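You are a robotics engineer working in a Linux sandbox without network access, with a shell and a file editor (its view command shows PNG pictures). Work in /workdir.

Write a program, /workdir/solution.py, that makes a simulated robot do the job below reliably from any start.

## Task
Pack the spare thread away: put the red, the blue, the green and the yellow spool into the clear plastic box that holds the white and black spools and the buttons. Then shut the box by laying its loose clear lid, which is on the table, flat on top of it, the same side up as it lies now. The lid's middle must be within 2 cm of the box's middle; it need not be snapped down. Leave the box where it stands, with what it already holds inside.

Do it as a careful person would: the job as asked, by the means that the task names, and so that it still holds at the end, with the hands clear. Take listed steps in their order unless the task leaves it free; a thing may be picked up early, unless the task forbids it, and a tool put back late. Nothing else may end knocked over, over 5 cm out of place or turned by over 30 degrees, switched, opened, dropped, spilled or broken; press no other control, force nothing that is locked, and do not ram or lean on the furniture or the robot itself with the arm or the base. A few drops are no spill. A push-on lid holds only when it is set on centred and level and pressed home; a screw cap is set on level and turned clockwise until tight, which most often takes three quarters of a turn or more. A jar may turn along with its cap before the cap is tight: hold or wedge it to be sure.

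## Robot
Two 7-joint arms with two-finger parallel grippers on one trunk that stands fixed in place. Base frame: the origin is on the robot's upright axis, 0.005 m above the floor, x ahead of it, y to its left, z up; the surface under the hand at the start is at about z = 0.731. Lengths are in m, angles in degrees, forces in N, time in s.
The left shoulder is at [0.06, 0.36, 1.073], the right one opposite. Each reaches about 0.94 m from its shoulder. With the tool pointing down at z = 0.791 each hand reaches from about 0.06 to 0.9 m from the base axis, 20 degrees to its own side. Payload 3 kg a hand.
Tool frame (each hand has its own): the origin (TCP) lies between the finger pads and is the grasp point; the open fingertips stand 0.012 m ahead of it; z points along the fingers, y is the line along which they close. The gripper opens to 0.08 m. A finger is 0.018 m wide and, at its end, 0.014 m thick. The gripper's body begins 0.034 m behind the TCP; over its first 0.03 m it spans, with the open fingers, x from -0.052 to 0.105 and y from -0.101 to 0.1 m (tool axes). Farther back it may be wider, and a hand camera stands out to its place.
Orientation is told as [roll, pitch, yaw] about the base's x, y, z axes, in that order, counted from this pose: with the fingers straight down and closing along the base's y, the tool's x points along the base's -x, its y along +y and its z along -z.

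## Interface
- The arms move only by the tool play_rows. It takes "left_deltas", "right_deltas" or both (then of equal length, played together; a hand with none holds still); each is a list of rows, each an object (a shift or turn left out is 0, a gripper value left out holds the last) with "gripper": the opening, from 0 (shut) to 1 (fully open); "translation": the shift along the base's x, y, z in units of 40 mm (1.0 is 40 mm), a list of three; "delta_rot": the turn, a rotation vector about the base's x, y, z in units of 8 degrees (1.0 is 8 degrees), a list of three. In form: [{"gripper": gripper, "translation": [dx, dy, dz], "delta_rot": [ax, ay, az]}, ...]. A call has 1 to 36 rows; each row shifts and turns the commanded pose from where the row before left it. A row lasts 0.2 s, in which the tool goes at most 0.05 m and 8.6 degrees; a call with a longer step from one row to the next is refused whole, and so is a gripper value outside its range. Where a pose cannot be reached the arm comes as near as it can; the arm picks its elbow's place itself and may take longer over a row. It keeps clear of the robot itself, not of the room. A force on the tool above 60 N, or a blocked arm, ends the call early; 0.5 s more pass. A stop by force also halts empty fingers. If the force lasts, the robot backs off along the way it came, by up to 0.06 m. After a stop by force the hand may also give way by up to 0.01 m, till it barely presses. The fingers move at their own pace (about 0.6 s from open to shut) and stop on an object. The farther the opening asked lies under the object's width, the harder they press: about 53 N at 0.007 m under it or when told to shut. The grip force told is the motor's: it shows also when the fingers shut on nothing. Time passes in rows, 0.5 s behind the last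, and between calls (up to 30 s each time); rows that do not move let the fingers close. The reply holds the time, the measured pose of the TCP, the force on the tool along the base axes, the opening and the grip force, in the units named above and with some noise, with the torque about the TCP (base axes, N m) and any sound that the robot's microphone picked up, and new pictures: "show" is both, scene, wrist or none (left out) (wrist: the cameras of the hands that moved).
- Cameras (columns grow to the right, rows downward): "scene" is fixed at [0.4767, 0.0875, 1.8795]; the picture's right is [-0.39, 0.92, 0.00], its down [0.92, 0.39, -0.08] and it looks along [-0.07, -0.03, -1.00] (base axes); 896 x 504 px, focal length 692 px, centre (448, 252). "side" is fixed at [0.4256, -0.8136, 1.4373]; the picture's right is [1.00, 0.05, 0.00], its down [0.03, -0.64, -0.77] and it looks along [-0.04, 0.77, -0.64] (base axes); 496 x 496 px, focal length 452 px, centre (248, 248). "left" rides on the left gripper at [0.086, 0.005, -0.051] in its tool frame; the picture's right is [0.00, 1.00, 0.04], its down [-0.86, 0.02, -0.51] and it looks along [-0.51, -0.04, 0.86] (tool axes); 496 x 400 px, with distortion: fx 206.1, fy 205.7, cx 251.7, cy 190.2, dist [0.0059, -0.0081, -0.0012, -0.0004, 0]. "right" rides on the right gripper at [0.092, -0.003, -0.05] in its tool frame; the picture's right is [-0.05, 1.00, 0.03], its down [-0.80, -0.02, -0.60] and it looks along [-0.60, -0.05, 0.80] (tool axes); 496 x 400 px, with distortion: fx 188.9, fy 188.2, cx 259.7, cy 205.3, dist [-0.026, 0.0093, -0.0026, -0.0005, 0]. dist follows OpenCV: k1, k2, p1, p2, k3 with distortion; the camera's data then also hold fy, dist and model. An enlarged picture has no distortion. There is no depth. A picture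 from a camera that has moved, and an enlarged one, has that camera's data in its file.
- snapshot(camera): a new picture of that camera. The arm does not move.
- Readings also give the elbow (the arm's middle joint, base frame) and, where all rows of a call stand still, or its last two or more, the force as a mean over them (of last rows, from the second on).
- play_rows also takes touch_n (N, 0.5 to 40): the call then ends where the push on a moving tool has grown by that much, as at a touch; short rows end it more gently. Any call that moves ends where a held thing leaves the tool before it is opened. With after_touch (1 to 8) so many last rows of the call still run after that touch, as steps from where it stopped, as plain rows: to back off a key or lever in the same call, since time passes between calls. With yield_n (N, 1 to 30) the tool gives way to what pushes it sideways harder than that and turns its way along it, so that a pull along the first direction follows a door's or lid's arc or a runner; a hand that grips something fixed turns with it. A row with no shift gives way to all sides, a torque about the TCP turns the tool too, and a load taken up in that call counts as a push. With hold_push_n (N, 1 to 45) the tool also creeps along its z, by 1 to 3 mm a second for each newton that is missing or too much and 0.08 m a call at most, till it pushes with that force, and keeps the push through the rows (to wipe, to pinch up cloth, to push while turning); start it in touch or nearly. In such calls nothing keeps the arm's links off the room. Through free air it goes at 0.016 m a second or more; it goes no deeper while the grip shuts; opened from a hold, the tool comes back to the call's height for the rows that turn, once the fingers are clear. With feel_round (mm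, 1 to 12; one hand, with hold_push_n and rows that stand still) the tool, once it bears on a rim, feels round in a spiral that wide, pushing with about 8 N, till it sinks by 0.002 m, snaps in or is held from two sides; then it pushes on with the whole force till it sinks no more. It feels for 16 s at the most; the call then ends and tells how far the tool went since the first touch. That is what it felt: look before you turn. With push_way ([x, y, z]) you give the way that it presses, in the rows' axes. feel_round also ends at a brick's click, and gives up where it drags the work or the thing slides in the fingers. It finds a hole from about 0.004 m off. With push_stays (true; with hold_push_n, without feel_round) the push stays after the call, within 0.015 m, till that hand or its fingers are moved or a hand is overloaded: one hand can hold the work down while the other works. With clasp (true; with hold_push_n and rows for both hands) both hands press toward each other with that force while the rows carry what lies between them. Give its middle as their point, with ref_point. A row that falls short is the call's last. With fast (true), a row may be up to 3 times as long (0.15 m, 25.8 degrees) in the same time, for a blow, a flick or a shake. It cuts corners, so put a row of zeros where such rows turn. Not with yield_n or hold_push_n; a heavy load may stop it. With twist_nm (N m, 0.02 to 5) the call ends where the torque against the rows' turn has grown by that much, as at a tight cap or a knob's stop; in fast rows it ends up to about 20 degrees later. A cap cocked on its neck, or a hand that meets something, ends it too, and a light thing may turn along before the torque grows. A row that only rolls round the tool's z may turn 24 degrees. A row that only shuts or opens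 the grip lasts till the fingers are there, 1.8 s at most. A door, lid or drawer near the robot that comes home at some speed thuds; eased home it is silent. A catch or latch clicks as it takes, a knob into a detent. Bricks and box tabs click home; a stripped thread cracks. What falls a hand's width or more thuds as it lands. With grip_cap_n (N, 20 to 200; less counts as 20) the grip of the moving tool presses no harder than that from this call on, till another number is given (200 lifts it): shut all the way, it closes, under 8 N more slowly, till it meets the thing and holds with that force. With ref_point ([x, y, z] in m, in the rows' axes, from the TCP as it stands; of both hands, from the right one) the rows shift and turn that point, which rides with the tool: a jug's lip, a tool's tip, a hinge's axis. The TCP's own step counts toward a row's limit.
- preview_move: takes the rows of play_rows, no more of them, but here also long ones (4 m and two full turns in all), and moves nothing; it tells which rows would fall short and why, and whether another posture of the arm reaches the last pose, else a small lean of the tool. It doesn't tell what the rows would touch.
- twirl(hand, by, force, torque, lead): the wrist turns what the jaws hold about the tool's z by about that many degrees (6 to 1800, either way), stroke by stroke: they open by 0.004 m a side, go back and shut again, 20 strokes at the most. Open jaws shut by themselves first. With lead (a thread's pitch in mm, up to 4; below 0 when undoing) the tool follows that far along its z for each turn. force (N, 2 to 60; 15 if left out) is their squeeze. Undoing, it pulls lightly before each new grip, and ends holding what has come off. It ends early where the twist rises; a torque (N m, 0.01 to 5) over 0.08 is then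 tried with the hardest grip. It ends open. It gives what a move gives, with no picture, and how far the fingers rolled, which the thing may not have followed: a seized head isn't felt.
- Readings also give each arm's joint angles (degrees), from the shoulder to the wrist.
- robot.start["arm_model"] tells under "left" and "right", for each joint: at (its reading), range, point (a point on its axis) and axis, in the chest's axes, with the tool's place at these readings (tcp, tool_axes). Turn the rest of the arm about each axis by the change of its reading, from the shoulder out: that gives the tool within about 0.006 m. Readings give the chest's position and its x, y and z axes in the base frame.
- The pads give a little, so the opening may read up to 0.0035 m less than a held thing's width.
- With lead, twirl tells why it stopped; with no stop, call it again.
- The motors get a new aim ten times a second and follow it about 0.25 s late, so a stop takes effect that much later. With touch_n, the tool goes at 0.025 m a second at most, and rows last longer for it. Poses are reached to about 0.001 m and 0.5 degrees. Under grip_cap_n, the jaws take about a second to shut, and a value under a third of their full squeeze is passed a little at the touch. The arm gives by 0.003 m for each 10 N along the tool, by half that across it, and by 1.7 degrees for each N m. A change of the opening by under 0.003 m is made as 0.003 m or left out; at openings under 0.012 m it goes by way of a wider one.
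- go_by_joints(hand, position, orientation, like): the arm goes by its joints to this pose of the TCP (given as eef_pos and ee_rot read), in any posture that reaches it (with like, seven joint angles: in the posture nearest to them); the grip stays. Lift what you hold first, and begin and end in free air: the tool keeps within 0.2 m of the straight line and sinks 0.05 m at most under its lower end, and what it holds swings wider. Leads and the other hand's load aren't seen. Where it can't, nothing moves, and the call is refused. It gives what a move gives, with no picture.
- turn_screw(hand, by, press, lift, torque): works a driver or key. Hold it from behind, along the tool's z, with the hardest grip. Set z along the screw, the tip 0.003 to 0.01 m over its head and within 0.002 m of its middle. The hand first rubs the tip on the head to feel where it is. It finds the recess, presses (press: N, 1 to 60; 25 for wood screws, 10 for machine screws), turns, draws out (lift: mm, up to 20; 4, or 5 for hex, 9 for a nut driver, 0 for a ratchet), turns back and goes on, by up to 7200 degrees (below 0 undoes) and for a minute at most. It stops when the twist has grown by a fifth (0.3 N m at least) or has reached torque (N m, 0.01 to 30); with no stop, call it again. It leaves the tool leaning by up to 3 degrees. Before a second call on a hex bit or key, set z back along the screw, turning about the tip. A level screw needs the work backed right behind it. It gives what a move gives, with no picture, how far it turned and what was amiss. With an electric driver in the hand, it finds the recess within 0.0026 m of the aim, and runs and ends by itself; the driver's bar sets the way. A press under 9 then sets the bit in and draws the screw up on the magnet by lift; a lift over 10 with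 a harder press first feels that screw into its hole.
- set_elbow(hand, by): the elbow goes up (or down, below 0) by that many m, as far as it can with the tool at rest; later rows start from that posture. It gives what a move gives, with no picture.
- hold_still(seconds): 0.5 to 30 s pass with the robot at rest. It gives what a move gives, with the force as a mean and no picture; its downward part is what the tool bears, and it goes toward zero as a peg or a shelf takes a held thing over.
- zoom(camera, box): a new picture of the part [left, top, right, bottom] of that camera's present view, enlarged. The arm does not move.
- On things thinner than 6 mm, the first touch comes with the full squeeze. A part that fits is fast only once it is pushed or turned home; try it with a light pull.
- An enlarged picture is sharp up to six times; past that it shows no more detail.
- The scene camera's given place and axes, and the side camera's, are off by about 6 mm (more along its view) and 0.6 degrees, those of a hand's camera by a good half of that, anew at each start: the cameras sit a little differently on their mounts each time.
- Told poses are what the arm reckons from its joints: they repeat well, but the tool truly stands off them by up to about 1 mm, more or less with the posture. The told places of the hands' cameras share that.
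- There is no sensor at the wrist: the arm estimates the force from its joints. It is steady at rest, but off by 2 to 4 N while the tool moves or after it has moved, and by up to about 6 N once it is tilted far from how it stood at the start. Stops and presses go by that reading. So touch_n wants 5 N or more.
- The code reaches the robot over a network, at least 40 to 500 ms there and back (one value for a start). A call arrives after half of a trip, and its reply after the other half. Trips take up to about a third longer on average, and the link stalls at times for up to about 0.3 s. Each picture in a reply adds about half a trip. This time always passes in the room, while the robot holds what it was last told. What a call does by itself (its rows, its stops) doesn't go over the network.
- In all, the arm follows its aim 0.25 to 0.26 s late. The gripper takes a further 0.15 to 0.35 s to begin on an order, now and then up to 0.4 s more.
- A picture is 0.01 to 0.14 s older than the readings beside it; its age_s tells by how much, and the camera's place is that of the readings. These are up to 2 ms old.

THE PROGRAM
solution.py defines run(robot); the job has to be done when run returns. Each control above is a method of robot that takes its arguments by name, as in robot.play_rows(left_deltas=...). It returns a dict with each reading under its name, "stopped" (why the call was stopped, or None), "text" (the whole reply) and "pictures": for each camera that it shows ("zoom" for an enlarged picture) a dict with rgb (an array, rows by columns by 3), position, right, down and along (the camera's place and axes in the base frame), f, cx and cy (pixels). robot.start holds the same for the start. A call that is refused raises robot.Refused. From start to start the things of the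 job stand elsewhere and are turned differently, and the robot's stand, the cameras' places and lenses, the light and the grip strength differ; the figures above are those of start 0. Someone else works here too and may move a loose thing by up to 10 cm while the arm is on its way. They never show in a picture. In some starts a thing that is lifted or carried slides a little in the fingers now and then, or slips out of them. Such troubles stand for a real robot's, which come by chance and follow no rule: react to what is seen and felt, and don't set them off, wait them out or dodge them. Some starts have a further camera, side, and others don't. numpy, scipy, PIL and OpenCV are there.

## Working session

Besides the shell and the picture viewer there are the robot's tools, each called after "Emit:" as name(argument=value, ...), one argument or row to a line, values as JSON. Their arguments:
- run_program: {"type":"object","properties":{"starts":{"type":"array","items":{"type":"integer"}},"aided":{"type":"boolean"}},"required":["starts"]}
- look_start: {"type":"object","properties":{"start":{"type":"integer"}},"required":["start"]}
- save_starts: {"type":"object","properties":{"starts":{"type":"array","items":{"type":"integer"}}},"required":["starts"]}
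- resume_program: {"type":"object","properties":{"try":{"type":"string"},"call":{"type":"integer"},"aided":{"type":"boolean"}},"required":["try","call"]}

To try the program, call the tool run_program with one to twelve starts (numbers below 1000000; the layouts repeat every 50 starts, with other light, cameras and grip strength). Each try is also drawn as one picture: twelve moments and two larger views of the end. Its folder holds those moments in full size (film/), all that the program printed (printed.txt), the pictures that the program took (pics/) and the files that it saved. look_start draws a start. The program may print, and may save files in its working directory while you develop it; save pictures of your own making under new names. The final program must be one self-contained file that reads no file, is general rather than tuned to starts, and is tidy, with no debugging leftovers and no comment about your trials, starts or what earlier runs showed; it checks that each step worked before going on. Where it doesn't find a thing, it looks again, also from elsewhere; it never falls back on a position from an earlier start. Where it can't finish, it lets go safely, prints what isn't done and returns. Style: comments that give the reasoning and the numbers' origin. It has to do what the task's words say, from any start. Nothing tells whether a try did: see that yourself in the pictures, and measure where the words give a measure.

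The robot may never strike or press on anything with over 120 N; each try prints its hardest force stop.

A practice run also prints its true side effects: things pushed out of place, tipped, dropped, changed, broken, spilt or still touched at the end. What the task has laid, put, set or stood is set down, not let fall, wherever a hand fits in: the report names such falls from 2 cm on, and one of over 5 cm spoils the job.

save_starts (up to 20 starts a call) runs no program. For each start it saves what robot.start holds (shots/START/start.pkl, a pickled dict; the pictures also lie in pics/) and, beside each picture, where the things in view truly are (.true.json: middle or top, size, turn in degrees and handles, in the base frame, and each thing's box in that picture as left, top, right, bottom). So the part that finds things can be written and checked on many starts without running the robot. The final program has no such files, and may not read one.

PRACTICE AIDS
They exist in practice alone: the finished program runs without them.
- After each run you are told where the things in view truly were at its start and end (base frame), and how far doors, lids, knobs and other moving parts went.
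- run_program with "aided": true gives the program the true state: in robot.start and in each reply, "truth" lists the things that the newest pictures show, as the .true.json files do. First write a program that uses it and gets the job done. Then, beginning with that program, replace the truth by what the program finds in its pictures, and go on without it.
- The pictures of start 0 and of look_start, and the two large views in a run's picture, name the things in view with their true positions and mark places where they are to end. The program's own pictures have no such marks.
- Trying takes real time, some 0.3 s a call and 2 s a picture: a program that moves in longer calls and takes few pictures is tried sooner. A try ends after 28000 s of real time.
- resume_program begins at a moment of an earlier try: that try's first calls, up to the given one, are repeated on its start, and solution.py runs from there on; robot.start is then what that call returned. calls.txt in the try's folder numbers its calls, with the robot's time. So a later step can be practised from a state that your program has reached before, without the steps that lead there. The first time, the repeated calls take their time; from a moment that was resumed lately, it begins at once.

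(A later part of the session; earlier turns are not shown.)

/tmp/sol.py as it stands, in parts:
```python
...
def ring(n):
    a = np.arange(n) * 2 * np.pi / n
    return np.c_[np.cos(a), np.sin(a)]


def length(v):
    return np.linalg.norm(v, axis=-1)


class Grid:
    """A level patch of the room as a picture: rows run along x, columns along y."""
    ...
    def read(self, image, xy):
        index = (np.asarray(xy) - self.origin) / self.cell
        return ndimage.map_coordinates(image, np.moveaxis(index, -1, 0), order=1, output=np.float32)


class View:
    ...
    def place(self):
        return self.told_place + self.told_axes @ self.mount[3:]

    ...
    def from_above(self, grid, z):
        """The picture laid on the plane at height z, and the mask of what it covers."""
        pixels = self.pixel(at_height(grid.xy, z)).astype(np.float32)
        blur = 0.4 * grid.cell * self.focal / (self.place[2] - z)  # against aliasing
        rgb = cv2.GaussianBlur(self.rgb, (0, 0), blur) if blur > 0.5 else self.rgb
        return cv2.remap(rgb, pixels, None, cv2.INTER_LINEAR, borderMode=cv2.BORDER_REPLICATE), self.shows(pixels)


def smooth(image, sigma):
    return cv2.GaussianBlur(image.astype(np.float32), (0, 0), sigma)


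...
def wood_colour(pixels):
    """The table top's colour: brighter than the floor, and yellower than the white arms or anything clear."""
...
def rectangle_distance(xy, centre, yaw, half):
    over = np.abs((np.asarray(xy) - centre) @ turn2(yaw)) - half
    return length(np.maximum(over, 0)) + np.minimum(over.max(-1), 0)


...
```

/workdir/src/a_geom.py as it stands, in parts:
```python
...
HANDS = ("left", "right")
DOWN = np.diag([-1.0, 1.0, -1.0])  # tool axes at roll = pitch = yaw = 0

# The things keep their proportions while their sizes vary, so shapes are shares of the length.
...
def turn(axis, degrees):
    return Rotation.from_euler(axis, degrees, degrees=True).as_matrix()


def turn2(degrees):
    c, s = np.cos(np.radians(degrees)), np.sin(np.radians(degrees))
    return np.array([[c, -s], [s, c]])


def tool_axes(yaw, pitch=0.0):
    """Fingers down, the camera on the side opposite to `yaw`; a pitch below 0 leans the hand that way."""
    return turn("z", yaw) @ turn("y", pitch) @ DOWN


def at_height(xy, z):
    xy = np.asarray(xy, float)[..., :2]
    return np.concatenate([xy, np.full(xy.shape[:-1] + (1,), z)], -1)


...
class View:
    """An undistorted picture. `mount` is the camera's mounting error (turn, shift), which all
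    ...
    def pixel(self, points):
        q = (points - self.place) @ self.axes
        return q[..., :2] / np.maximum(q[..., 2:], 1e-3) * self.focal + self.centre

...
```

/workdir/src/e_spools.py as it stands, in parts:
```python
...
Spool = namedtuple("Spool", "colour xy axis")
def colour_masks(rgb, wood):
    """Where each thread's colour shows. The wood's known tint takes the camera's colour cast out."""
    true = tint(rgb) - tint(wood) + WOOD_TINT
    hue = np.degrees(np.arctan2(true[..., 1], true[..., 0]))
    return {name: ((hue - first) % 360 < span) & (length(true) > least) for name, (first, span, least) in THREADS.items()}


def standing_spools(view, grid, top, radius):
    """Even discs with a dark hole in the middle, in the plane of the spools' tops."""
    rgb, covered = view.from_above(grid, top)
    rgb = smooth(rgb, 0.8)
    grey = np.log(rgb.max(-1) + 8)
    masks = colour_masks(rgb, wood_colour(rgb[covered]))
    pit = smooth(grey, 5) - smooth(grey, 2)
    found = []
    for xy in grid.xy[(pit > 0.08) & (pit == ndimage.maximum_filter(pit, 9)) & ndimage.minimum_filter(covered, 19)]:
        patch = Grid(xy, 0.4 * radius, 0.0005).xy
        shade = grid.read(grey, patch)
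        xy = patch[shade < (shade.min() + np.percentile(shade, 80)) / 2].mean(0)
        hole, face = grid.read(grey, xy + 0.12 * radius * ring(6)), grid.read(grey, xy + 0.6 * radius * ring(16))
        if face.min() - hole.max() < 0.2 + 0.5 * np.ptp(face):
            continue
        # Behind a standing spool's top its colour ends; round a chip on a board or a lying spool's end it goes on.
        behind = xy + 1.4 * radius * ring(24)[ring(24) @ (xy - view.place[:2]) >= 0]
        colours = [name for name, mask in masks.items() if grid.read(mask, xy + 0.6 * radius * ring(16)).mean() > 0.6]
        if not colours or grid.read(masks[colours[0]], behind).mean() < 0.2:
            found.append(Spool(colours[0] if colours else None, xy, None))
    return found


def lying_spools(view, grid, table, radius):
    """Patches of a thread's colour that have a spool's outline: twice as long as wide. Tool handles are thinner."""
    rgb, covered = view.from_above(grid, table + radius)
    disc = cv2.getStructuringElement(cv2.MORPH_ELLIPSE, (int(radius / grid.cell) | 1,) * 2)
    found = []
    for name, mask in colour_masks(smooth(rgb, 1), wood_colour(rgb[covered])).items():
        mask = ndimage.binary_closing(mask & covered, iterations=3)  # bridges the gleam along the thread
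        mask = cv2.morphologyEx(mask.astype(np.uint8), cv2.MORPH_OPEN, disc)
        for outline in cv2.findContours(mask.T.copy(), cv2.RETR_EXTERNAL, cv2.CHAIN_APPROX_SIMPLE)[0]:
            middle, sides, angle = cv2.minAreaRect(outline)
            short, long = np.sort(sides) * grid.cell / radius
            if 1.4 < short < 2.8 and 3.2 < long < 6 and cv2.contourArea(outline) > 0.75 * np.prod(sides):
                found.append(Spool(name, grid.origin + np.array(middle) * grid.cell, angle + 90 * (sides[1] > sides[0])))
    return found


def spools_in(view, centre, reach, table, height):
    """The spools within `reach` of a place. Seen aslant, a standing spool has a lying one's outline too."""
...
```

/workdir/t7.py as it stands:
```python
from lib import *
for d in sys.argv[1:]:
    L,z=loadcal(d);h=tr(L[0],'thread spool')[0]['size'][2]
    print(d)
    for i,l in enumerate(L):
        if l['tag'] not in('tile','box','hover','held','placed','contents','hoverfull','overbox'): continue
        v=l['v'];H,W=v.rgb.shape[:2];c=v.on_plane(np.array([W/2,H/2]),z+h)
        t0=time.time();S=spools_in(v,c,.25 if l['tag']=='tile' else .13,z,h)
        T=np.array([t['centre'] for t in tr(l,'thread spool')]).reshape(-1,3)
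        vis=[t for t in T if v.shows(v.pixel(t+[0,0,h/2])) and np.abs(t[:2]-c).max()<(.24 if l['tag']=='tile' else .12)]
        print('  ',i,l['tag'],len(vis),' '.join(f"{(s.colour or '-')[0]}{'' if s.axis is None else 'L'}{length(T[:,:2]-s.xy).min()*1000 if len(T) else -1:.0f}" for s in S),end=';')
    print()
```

View /workdir/pics/v.png

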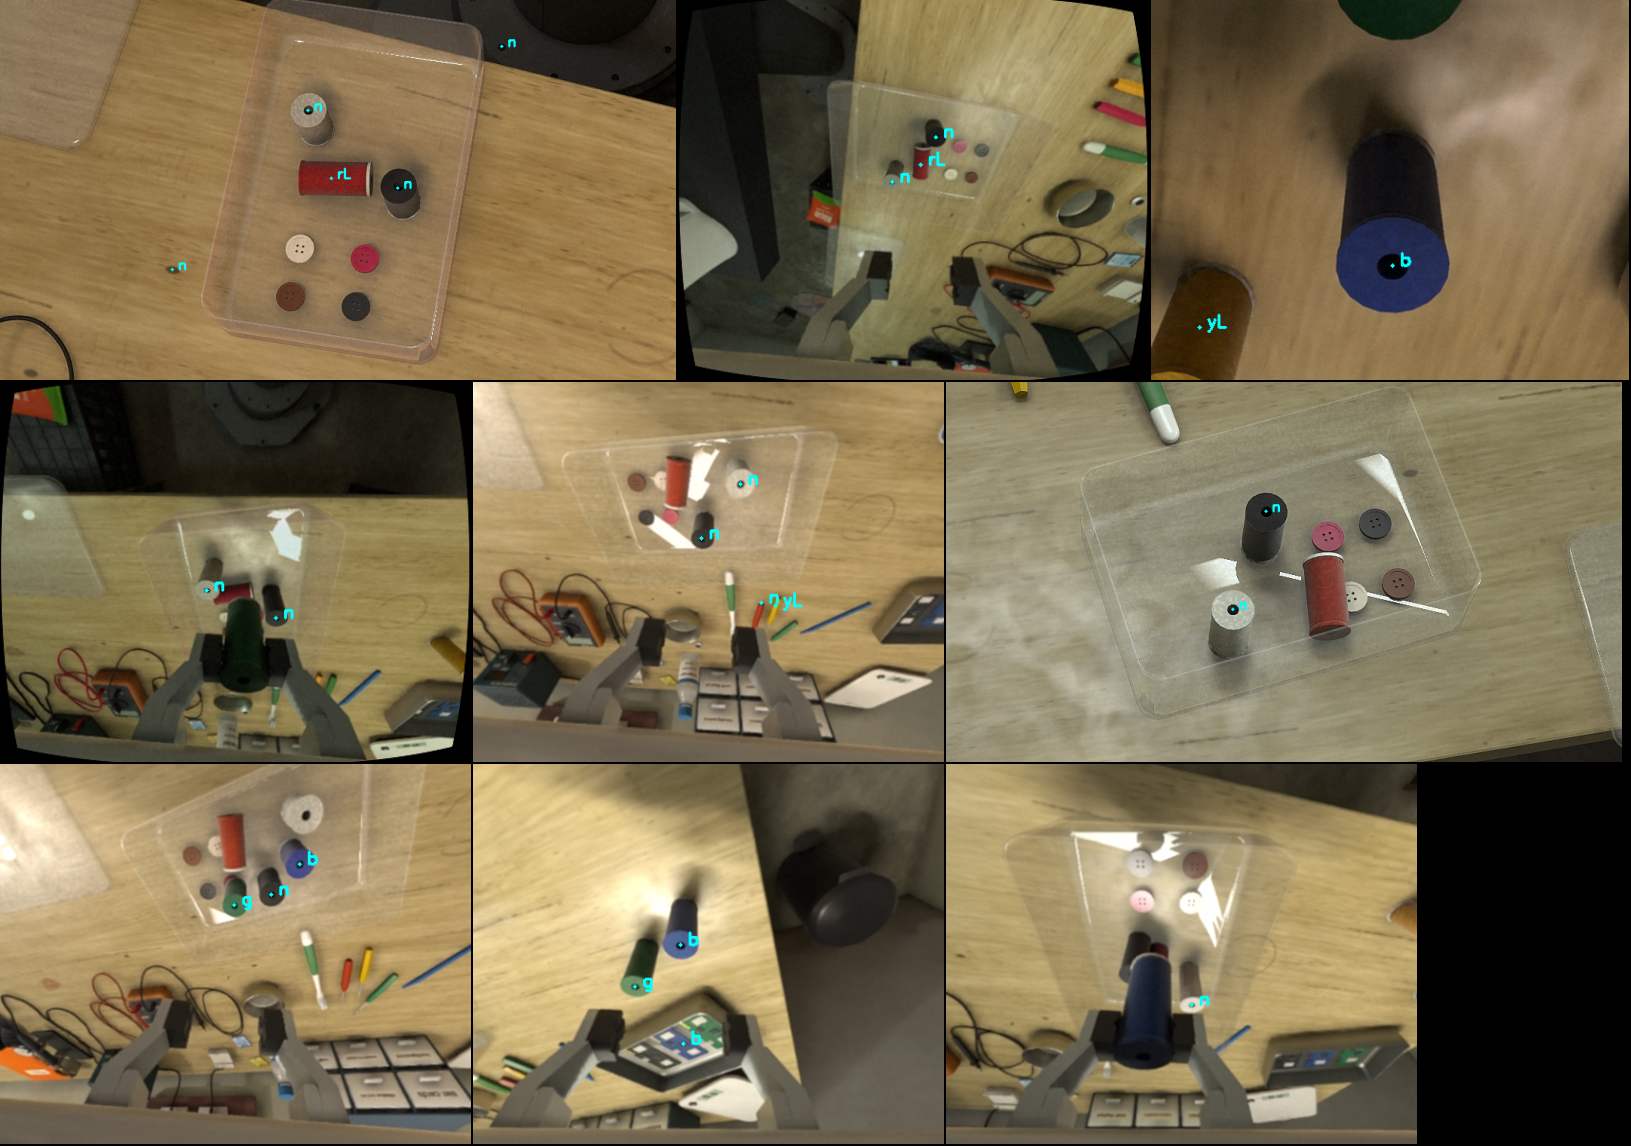

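```bash
cd /workdir && python - <<'E'
s=open('src/e_spools.py').read()
a=s.index("def standing_spools");
s=s[:a]+'''def standing_spools(view, grid, top, radius):
    """Even discs with a dark hole in the middle, in the plane of the spools' tops."""
    rgb, covered = view.from_above(grid, top)
    if covered.mean() < 0.02:
        return []
    rgb = smooth(rgb, 0.8)
    logs = np.moveaxis(np.log(rgb + 8), -1, 0)
    grey = logs.max(0)
    masks = colour_masks(rgb, wood_colour(rgb[covered]))
    pit = smooth(grey, 5) - smooth(grey, 2)
    found = []
    for xy in grid.xy[(pit > 0.08) & (pit == ndimage.maximum_filter(pit, 9)) & ndimage.minimum_filter(covered, 19)]:
        patch = Grid(xy, 0.4 * radius, 0.0005).xy
        shade = grid.read(grey, patch)
        xy = patch[shade <= (shade.min() + np.percentile(shade, 80)) / 2].mean(0)
        hole, face = xy + 0.12 * radius * ring(6), xy + 0.6 * radius * ring(16)
        if grid.read(grey, face).min() - grid.read(grey, hole).max() < 0.2 + 0.5 * np.ptp(grid.read(grey, face)):
            continue
        # Behind a spool's top its colour ends. Round a knot in the wood or a chip on a board it goes on.
        behind = xy + 1.4 * radius * ring(24)[ring(24) @ (xy - view.place[:2]) >= 0]
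        step = np.max([np.abs(grid.read(log, behind) - grid.read(log, face).mean()) for log in logs], 0)
        colour = next((name for name, mask in masks.items() if grid.read(mask, face).mean() > 0.6), None)
        if np.median(step) > 0.14 and (colour is None or grid.read(masks[colour], behind).mean() < 0.35):
            found.append(Spool(colour, xy, None))
    return found


def lying_spools(view, grid, table, radius):
    """Patches of a thread's colour with a spool's outline: twice as long as wide. Tool handles are thinner."""
    rgb, covered = view.from_above(grid, table + radius)
    if covered.mean() < 0.02:
        return []
    around = Grid((0, 0), 3 * radius, grid.cell).xy
    angles, kernels = range(0, 180, 5), []
    for angle in angles:
        distance = rectangle_distance(around, 0, angle, [2 * radius, radius]) / radius
        inside, outside = distance < -0.05, (distance > 0.05) & (distance < 0.6)
        kernels.append(inside / inside.sum() - outside / outside.sum())
    found = []
    for name, mask in colour_masks(rgb, wood_colour(rgb[covered])).items():
        match = np.array([cv2.filter2D(mask.astype(np.float32), -1, kernel) for kernel in kernels])
        best = match.max(0) * ndimage.minimum_filter(covered, len(around))
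        while best.max() > 0.62:
            i, j = np.unravel_index(best.argmax(), best.shape)
            found.append(Spool(name, grid.xy[i, j], angles[match[:, i, j].argmax()]))
            best[length(grid.xy - grid.xy[i, j]) < 3 * radius] = 0
    return found


def spools_in(view, centre, reach, table, height):
    """The spools within `reach` of a place. Seen aslant, a standing spool has a lying one's outline too."""
    standing = standing_spools(view, Grid(centre, reach, 0.001), table + height, SPOOL_RADIUS * height)
    lying = lying_spools(view, Grid(centre, reach, 0.002), table, SPOOL_RADIUS * height)
    return standing + [spool for spool in lying if not near(spool, standing, height)]


def near(spool, others, within):
    """Those of the others that have its colour and are at its place."""
    return [other for other in others if other.colour == spool.colour and length(other.xy - spool.xy) < within]

'''
open('src/e_spools.py','w').write(s)
E
sed -i "s/'hoverfull','overbox'/'overbox'/" t7.py; time python t7.py runs/008_start{2,8,18,21} runs/007_start3
```

```text
runs/008_start2
   1 tile 0 ;   2 tile 0 -315 -282 -236;   3 tile 4 y2 r1 b3 g2;   4 box 0 -282 -236;   16 box 2 -2 -2;   17 box 2 -2 -2;   18 box 2 -1 -2;   20 contents 0 -282 -236;   22 hover 1 r0;   24 held 3 -4 -3;   25 placed 3 -3 r2 -2;   27 contents 1 -25 r0 -47;   29 hover 1 b1;   31 held 4 -5;   32 placed 4 b5 -3 r3 -4;   34 contents 2 b5 -25 r0 -47;   36 hover 1 g1;   38 held 4 -2 r1 -1;   39 placed 2 -1 g2 rL5;   41 contents 3 b5 -25 r0 -48 g1;   43 hover 1 y1;   45 held 5 -5 r4 -3 g4;   46 placed 5 -4 r3 -3 g3 yL2;   48 contents 4 b5 -25 r0 -43 g1 yL1;   61 overbox 1 ;   62 overbox 3 g6;
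runs/008_start8
   1 tile 0 -341;   2 tile 1 -229 -341 -276 y1;   3 tile 4 r1 y1 g2 b1;   4 box 0 -341 -276;   16 box 2 -2 -2;   17 box 2 -2 -3;   18 box 2 -3;   20 contents 0 -280 -341 -276;   22 hover 1 r1;   24 held 3 -4 -3;   25 placed 3 -3 rL9;   27 contents 1 -135 -40 -46 rL2;   29 hover 1 b1;   31 held 4 -2 -3 rL4;   32 placed 3 -2 -3 b7 rL3;   34 contents 2 -135 -40 -46 b5 rL2;   36 hover 1 g2;   38 held 5 -5 -6 rL6;   39 placed 5 g4 -4 -4 b9 rL6;   41 contents 3 -93 g1 -40 -46 b4 rL2;   43 hover 1 y1;   45 held 6 g4 -3 b10 rL13;   46 placed 6 g3 -3 y26 b8 rL10 rL131;   48 contents 4 -93 g1 -40 y12 b4 rL2;
runs/008_start18
   1 tile 0 ;   2 tile 1 r1 -104;   3 tile 4 r1 b2 g2 -104 y2 rL139;   4 box 0 -104;   16 box 2 -2 -2 rL162;   17 box 3 r2 -2 -3;   18 box 3 r2 -2 -2;   20 contents 0 -104;   22 hover 1 r1;   24 held 2 -2;   25 placed 3 -3 -82 rL3;   27 contents 1 -50 rL5;   29 hover 2 b0;   31 held 3 -4 -5;   32 placed 4 -3 b3 -3 rL9;   34 contents 2 -38 b1 rL5;   36 hover 1 g0;   38 held 4 b2 -3 rL1;   39 placed 5 -1 b2 g4 -2 -85 rL2;   41 contents 3 -38 b1 g3 rL5;   43 hover 1 y1;   45 held 6 -2 g2 -2 rL5;   46 placed 4 -2 y3 g1 -2 rL6;   48 contents 4 -38 y1 b1 g3 rL5;   61 overbox 1 ;   62 overbox 1 -7;
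runs/008_start21
   1 tile 0 ;   2 tile 2 g0 b1 -211 -261;   3 tile 4 g0 r0 b1 y1;   4 box 0 -211 -261;   16 box 2 -1 -1;   17 box 2 -1 -1;   18 box 2 -2 -2;   20 contents 0 -211 -261;   22 hover 1 r0;   24 held 3 -2 -3 -122 rL70;   25 placed 3 -1 -2 -137 rL5 yL195;   27 contents 1 -64 -58 rL6;   29 hover 1 b0;   31 held 4 -2 -3;   32 placed 4 -2 b2 -2 rL2 yL193;   34 contents 2 -35 b2 -38 rL5;   36 hover 1 g0;   38 held 5 -1 b3 -3 -123 rL3;   39 placed 4 b2 -2 g4 rL2;   41 contents 3 -35 b3 -38 g4 rL5;   43 hover 1 y0;   45 held 6 -3 -5 g10 rL10;   46 placed 6 y11 -4 g7 -136 rL6;   48 contents 4 y16 b2 -38 g4 rL4;
runs/007_start3
   1 tile 0 ;   2 tile 1 -297 y1;   3 tile 4 r1 g1 b1 y1;   4 box 0 -297;   22 box 2 -2 -0;   23 box 2 -2 -1;   24 box 2 -1 -2;   27 hover 1 r0;   29 held 3 -2;   30 placed 3 r2 -2 rL153;   33 hover 1 b1;   35 held 4 -1 r1 -2;   36 placed 4 -1 r1 -2 b5;   39 hover 1 g1;   41 held 5 -4;   42 placed 5 g2 -4 r4 -4 b9;   45 hover 1 y1;   47 held 6 g1 -3 r2 -2 b8 rL152;   48 placed 5 g1 r1 -1 rL165 yL43;   62 overbox 3 -8 -26 -10;   63 overbox 1 ;
real	0m57.955s
user	0m58.136s
sys	0m3.796s
```

```bash
cd /workdir && python - <<'E'
s=open('src/e_spools.py').read()
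s=s.replace('''        if grid.read(grey, face).min() - grid.read(grey, hole).max() < 0.2 + 0.5 * np.ptp(grid.read(grey, face)):
            continue
''','''        depth = grid.read(grey, face).min() - grid.read(grey, hole).max() - 0.5 * np.ptp(grid.read(grey, face))
        if depth < 0.2:
            continue
''')
s=s.replace('''        if np.median(step) > 0.14 and (colour is None or grid.read(masks[colour], behind).mean() < 0.35):
''','''        # The white top can merge with a glare, but its hole is far darker than a knot.
        if grid.read(masks[colour], behind).mean() < 0.35 if colour else np.median(step) > 0.14 or depth > 0.7:
''')
s=s.replace('''        inside, outside = distance < -0.05, (distance > 0.05) & (distance < 0.6)
''','''        inside = (distance < -0.1) * np.abs(around @ turn2(angle)[:, 1])  # most weight on the flanks
        outside = (distance > 0.05) & (distance < 0.6)
''')
open('src/e_spools.py','w').write(s)
E
cat > src/f_arms.py <<'E'

# -------------------------------------------------------------------- arms

Pose = namedtuple("Pose", "place axes")


class Trouble(Exception):
    """A step didn't work. The job looks again and makes a new attempt."""


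def shifted(pose, by):
    return Pose(pose.place + by, pose.axes)


def at_level(pose, z):
    return Pose(at_height(pose.place, z), pose.axes)


def posture(hand, pose):
    """The distance from shoulder to wrist and the last joint's angle that a pose takes.
    By the arm model the wrist is 0.207 m behind the TCP and 0.088 m beside the tool's axis."""
    x, y, z = (pose.place - SHOULDER[hand]) @ pose.axes
    return np.hypot(z - 0.207, np.hypot(x, y) - 0.088), (SIDE[hand] * np.degrees(np.arctan2(-y, -x)) + 225) % 360 - 225


def strain(hand, pose):
    """How far a pose is out of easy reach, in metres; a degree counts as a millimetre. By the arm model
    the wrist gets 0.21 to 0.72 m from the shoulder, and the last joint turns 164 degrees either side of -45."""
    stretch, roll = posture(hand, pose)
    return max(0, 0.23 - stretch, stretch - 0.69) + max(0, abs(roll + 45) - 140) / 1000


def awkwardness(hand, pose):
    """From 0 in the middle of the arm's range to about 1 at its ends."""
    stretch, roll = posture(hand, pose)
    return ((stretch - 0.47) / 0.23) ** 2 + ((roll + 45) / 140) ** 2


class Arms:
    """Moves and pictures. Rows count from the commanded pose, so that pose is kept here as `aim`."""

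    def __init__(self, robot):
        self.robot, self.state = robot, robot.start
        self.aim = {hand: self.pose(hand) for hand in HANDS}
        self.start_pose = dict(self.aim)
        self.mounts = {camera: np.zeros(6) for camera in ("scene",) + HANDS}
        self.free_air = 0.0  # the level above which the hands meet nothing; set once the table is known

    def pose(self, hand):
        return Pose(np.array(self.state[hand + "_eef_pos"]), turn("xyz", self.state[hand + "_ee_rot"]) @ DOWN)

    def force(self, hand):
        return np.array(self.state[hand + "_force"])

    def gap(self, hand):
        return self.state[hand + "_finger_gap"]

    def rest(self):
        self.state = self.robot.hold_still(seconds=0.5)

    def fingers(self, hand, opening):
        self.state = self.robot.play_rows(**{hand + "_deltas": [{"gripper": float(min(1, opening / OPEN))}]},
                                          grip_cap_n=GRIP_FORCE)

    def play(self, goals, step, angle, **options):
        """Go straight to the goals by at most `step` metres and `angle` degrees a row. Tells whether it got there."""
        ways = {hand: (goal.place - self.aim[hand].place,
                       Rotation.from_matrix(goal.axes @ self.aim[hand].axes.T).as_rotvec(degrees=True))
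                for hand, goal in goals.items()}
        count = 1 + int(max(max(length(shift) / step, length(spin) / angle) for shift, spin in ways.values()))
        rows = {hand + "_deltas": {"translation": (shift / count / 0.04).tolist(), "delta_rot": (spin / count / 8).tolist()}
                for hand, (shift, spin) in ways.items()}
        for done in range(0, count, 36):
            self.state = self.robot.play_rows(**{key: [row] * min(36, count - done) for key, row in rows.items()}, **options)
            short = "out of reach" in self.state["text"]
            if self.state["stopped"] or short:
                self.aim.update({hand: self.pose(hand) for hand in goals})
                if short:
                    raise Trouble("a pose was out of reach")
                return False
        self.aim.update(goals)
        return True

    def move(self, goals, step=0.03, angle=7):
        if not self.play(goals, step, angle):
            raise Trouble(f"a move was stopped: {self.state['stopped']}")

    def feel(self, hand, goal):
        """Creep toward the goal. Tells whether it touched something; 6 N is just over the force estimate's error."""
        return not self.play({hand: goal}, 0.0025, 2, touch_n=6)

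    def rise(self, *hands):
        low = {hand: at_level(self.aim[hand], self.free_air) for hand in hands
               if self.aim[hand].place[2] < self.free_air - 0.01}
        if low:
            self.move(low)

    def fly(self, hand, goal):
        """Up, across and down. Going by joints puts the elbow up again, from where long rows let it drift."""
        if length(goal.place - self.aim[hand].place) < 0.001 and np.allclose(goal.axes, self.aim[hand].axes):
            return
        self.rise(hand)
        above = at_level(goal, max(goal.place[2], self.free_air))
        x, y, _ = above.place - SHOULDER[hand]
        elbow_up = [-SIDE[hand] * np.degrees(np.arctan2(y, x)), 10, 0, 130, 0, 45, posture(hand, above)[1]]
        self.state = self.robot.go_by_joints(
            hand=hand, position=above.place.tolist(), like=[float(angle) for angle in elbow_up],
            orientation=Rotation.from_matrix(above.axes @ DOWN).as_euler("xyz", degrees=True).tolist())
        self.aim[hand] = self.pose(hand) if self.state["stopped"] else above
        if self.state["stopped"]:
            raise Trouble(f"a move was stopped: {self.state['stopped']}")
        if above.place[2] > goal.place[2]:
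            self.move({hand: goal})

    def park(self, *hands):
        """Beside the trunk: out of the scene camera's way and the other arm's."""
        self.rise(*hands)
        for hand in hands:
            self.fly(hand, Pose(np.array([0.22, SIDE[hand] * 0.68, 1.15]), DOWN))

    def look(self, camera, centre=None, radius=None):
        """A new picture, enlarged round a level circle if one is given. Zoom's pictures have no distortion."""
        first = self.robot.start["pictures"][camera]
        size = np.array(first["rgb"].shape[1::-1])
        box = np.r_[0, 0, size]
        if camera in HANDS:
            self.rest()  # a picture is a little older than the pose told with it
        if centre is not None:
            circle = centre + at_height(radius * ring(16), 0.0)
            if camera in HANDS:  # the camera's data are those of the start, so carry the circle back there
                now, then = self.pose(camera), self.start_pose[camera]
                circle = (circle - now.place) @ now.axes @ then.axes.T + then.place
            pixels = View(first, self.mounts[camera]).pixel(circle)
            box = np.r_[np.clip(pixels.min(0), 0, size - 40), np.clip(pixels.max(0), 40, size)]
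        return View(self.robot.zoom(camera=camera, box=[int(v) for v in box])["pictures"]["zoom"], self.mounts[camera])


def viewing_pose(target, height, yaw, pitch):
    """The hand's pose that aims its camera at a target from `height` above. The camera sits at
    (0.09, 0, -0.05) on the tool; the fingers leave its view free round a line 18 degrees in from the tool's z."""
    axes = tool_axes(yaw, pitch)
    camera = target + turn("z", yaw) @ [-height * np.tan(np.radians(18 - pitch)), 0, height]
    return Pose(camera - axes @ [0.09, 0, -0.05], axes)

E
python - <<'E'
s=open('/workdir/src/a_geom.py').read()
s=s.replace('''DOWN = np.diag([-1.0, 1.0, -1.0])  # tool axes at roll = pitch = yaw = 0
''','''OTHER = {"left": "right", "right": "left"}
SIDE = {"left": 1, "right": -1}
SHOULDER = {hand: np.array([0.06, 0.36 * SIDE[hand], 1.073]) for hand in HANDS}
DOWN = np.diag([-1.0, 1.0, -1.0])  # tool axes at roll = pitch = yaw = 0
UP = np.array([0.0, 0.0, 1.0])
OPEN = 0.08  # the gripper's full opening
GRIP_FORCE = 35  # ample for a spool of a few grams, and short of the full squeeze
''')
open('/workdir/src/a_geom.py','w').write(s)
E
```

```text
(no output)
```

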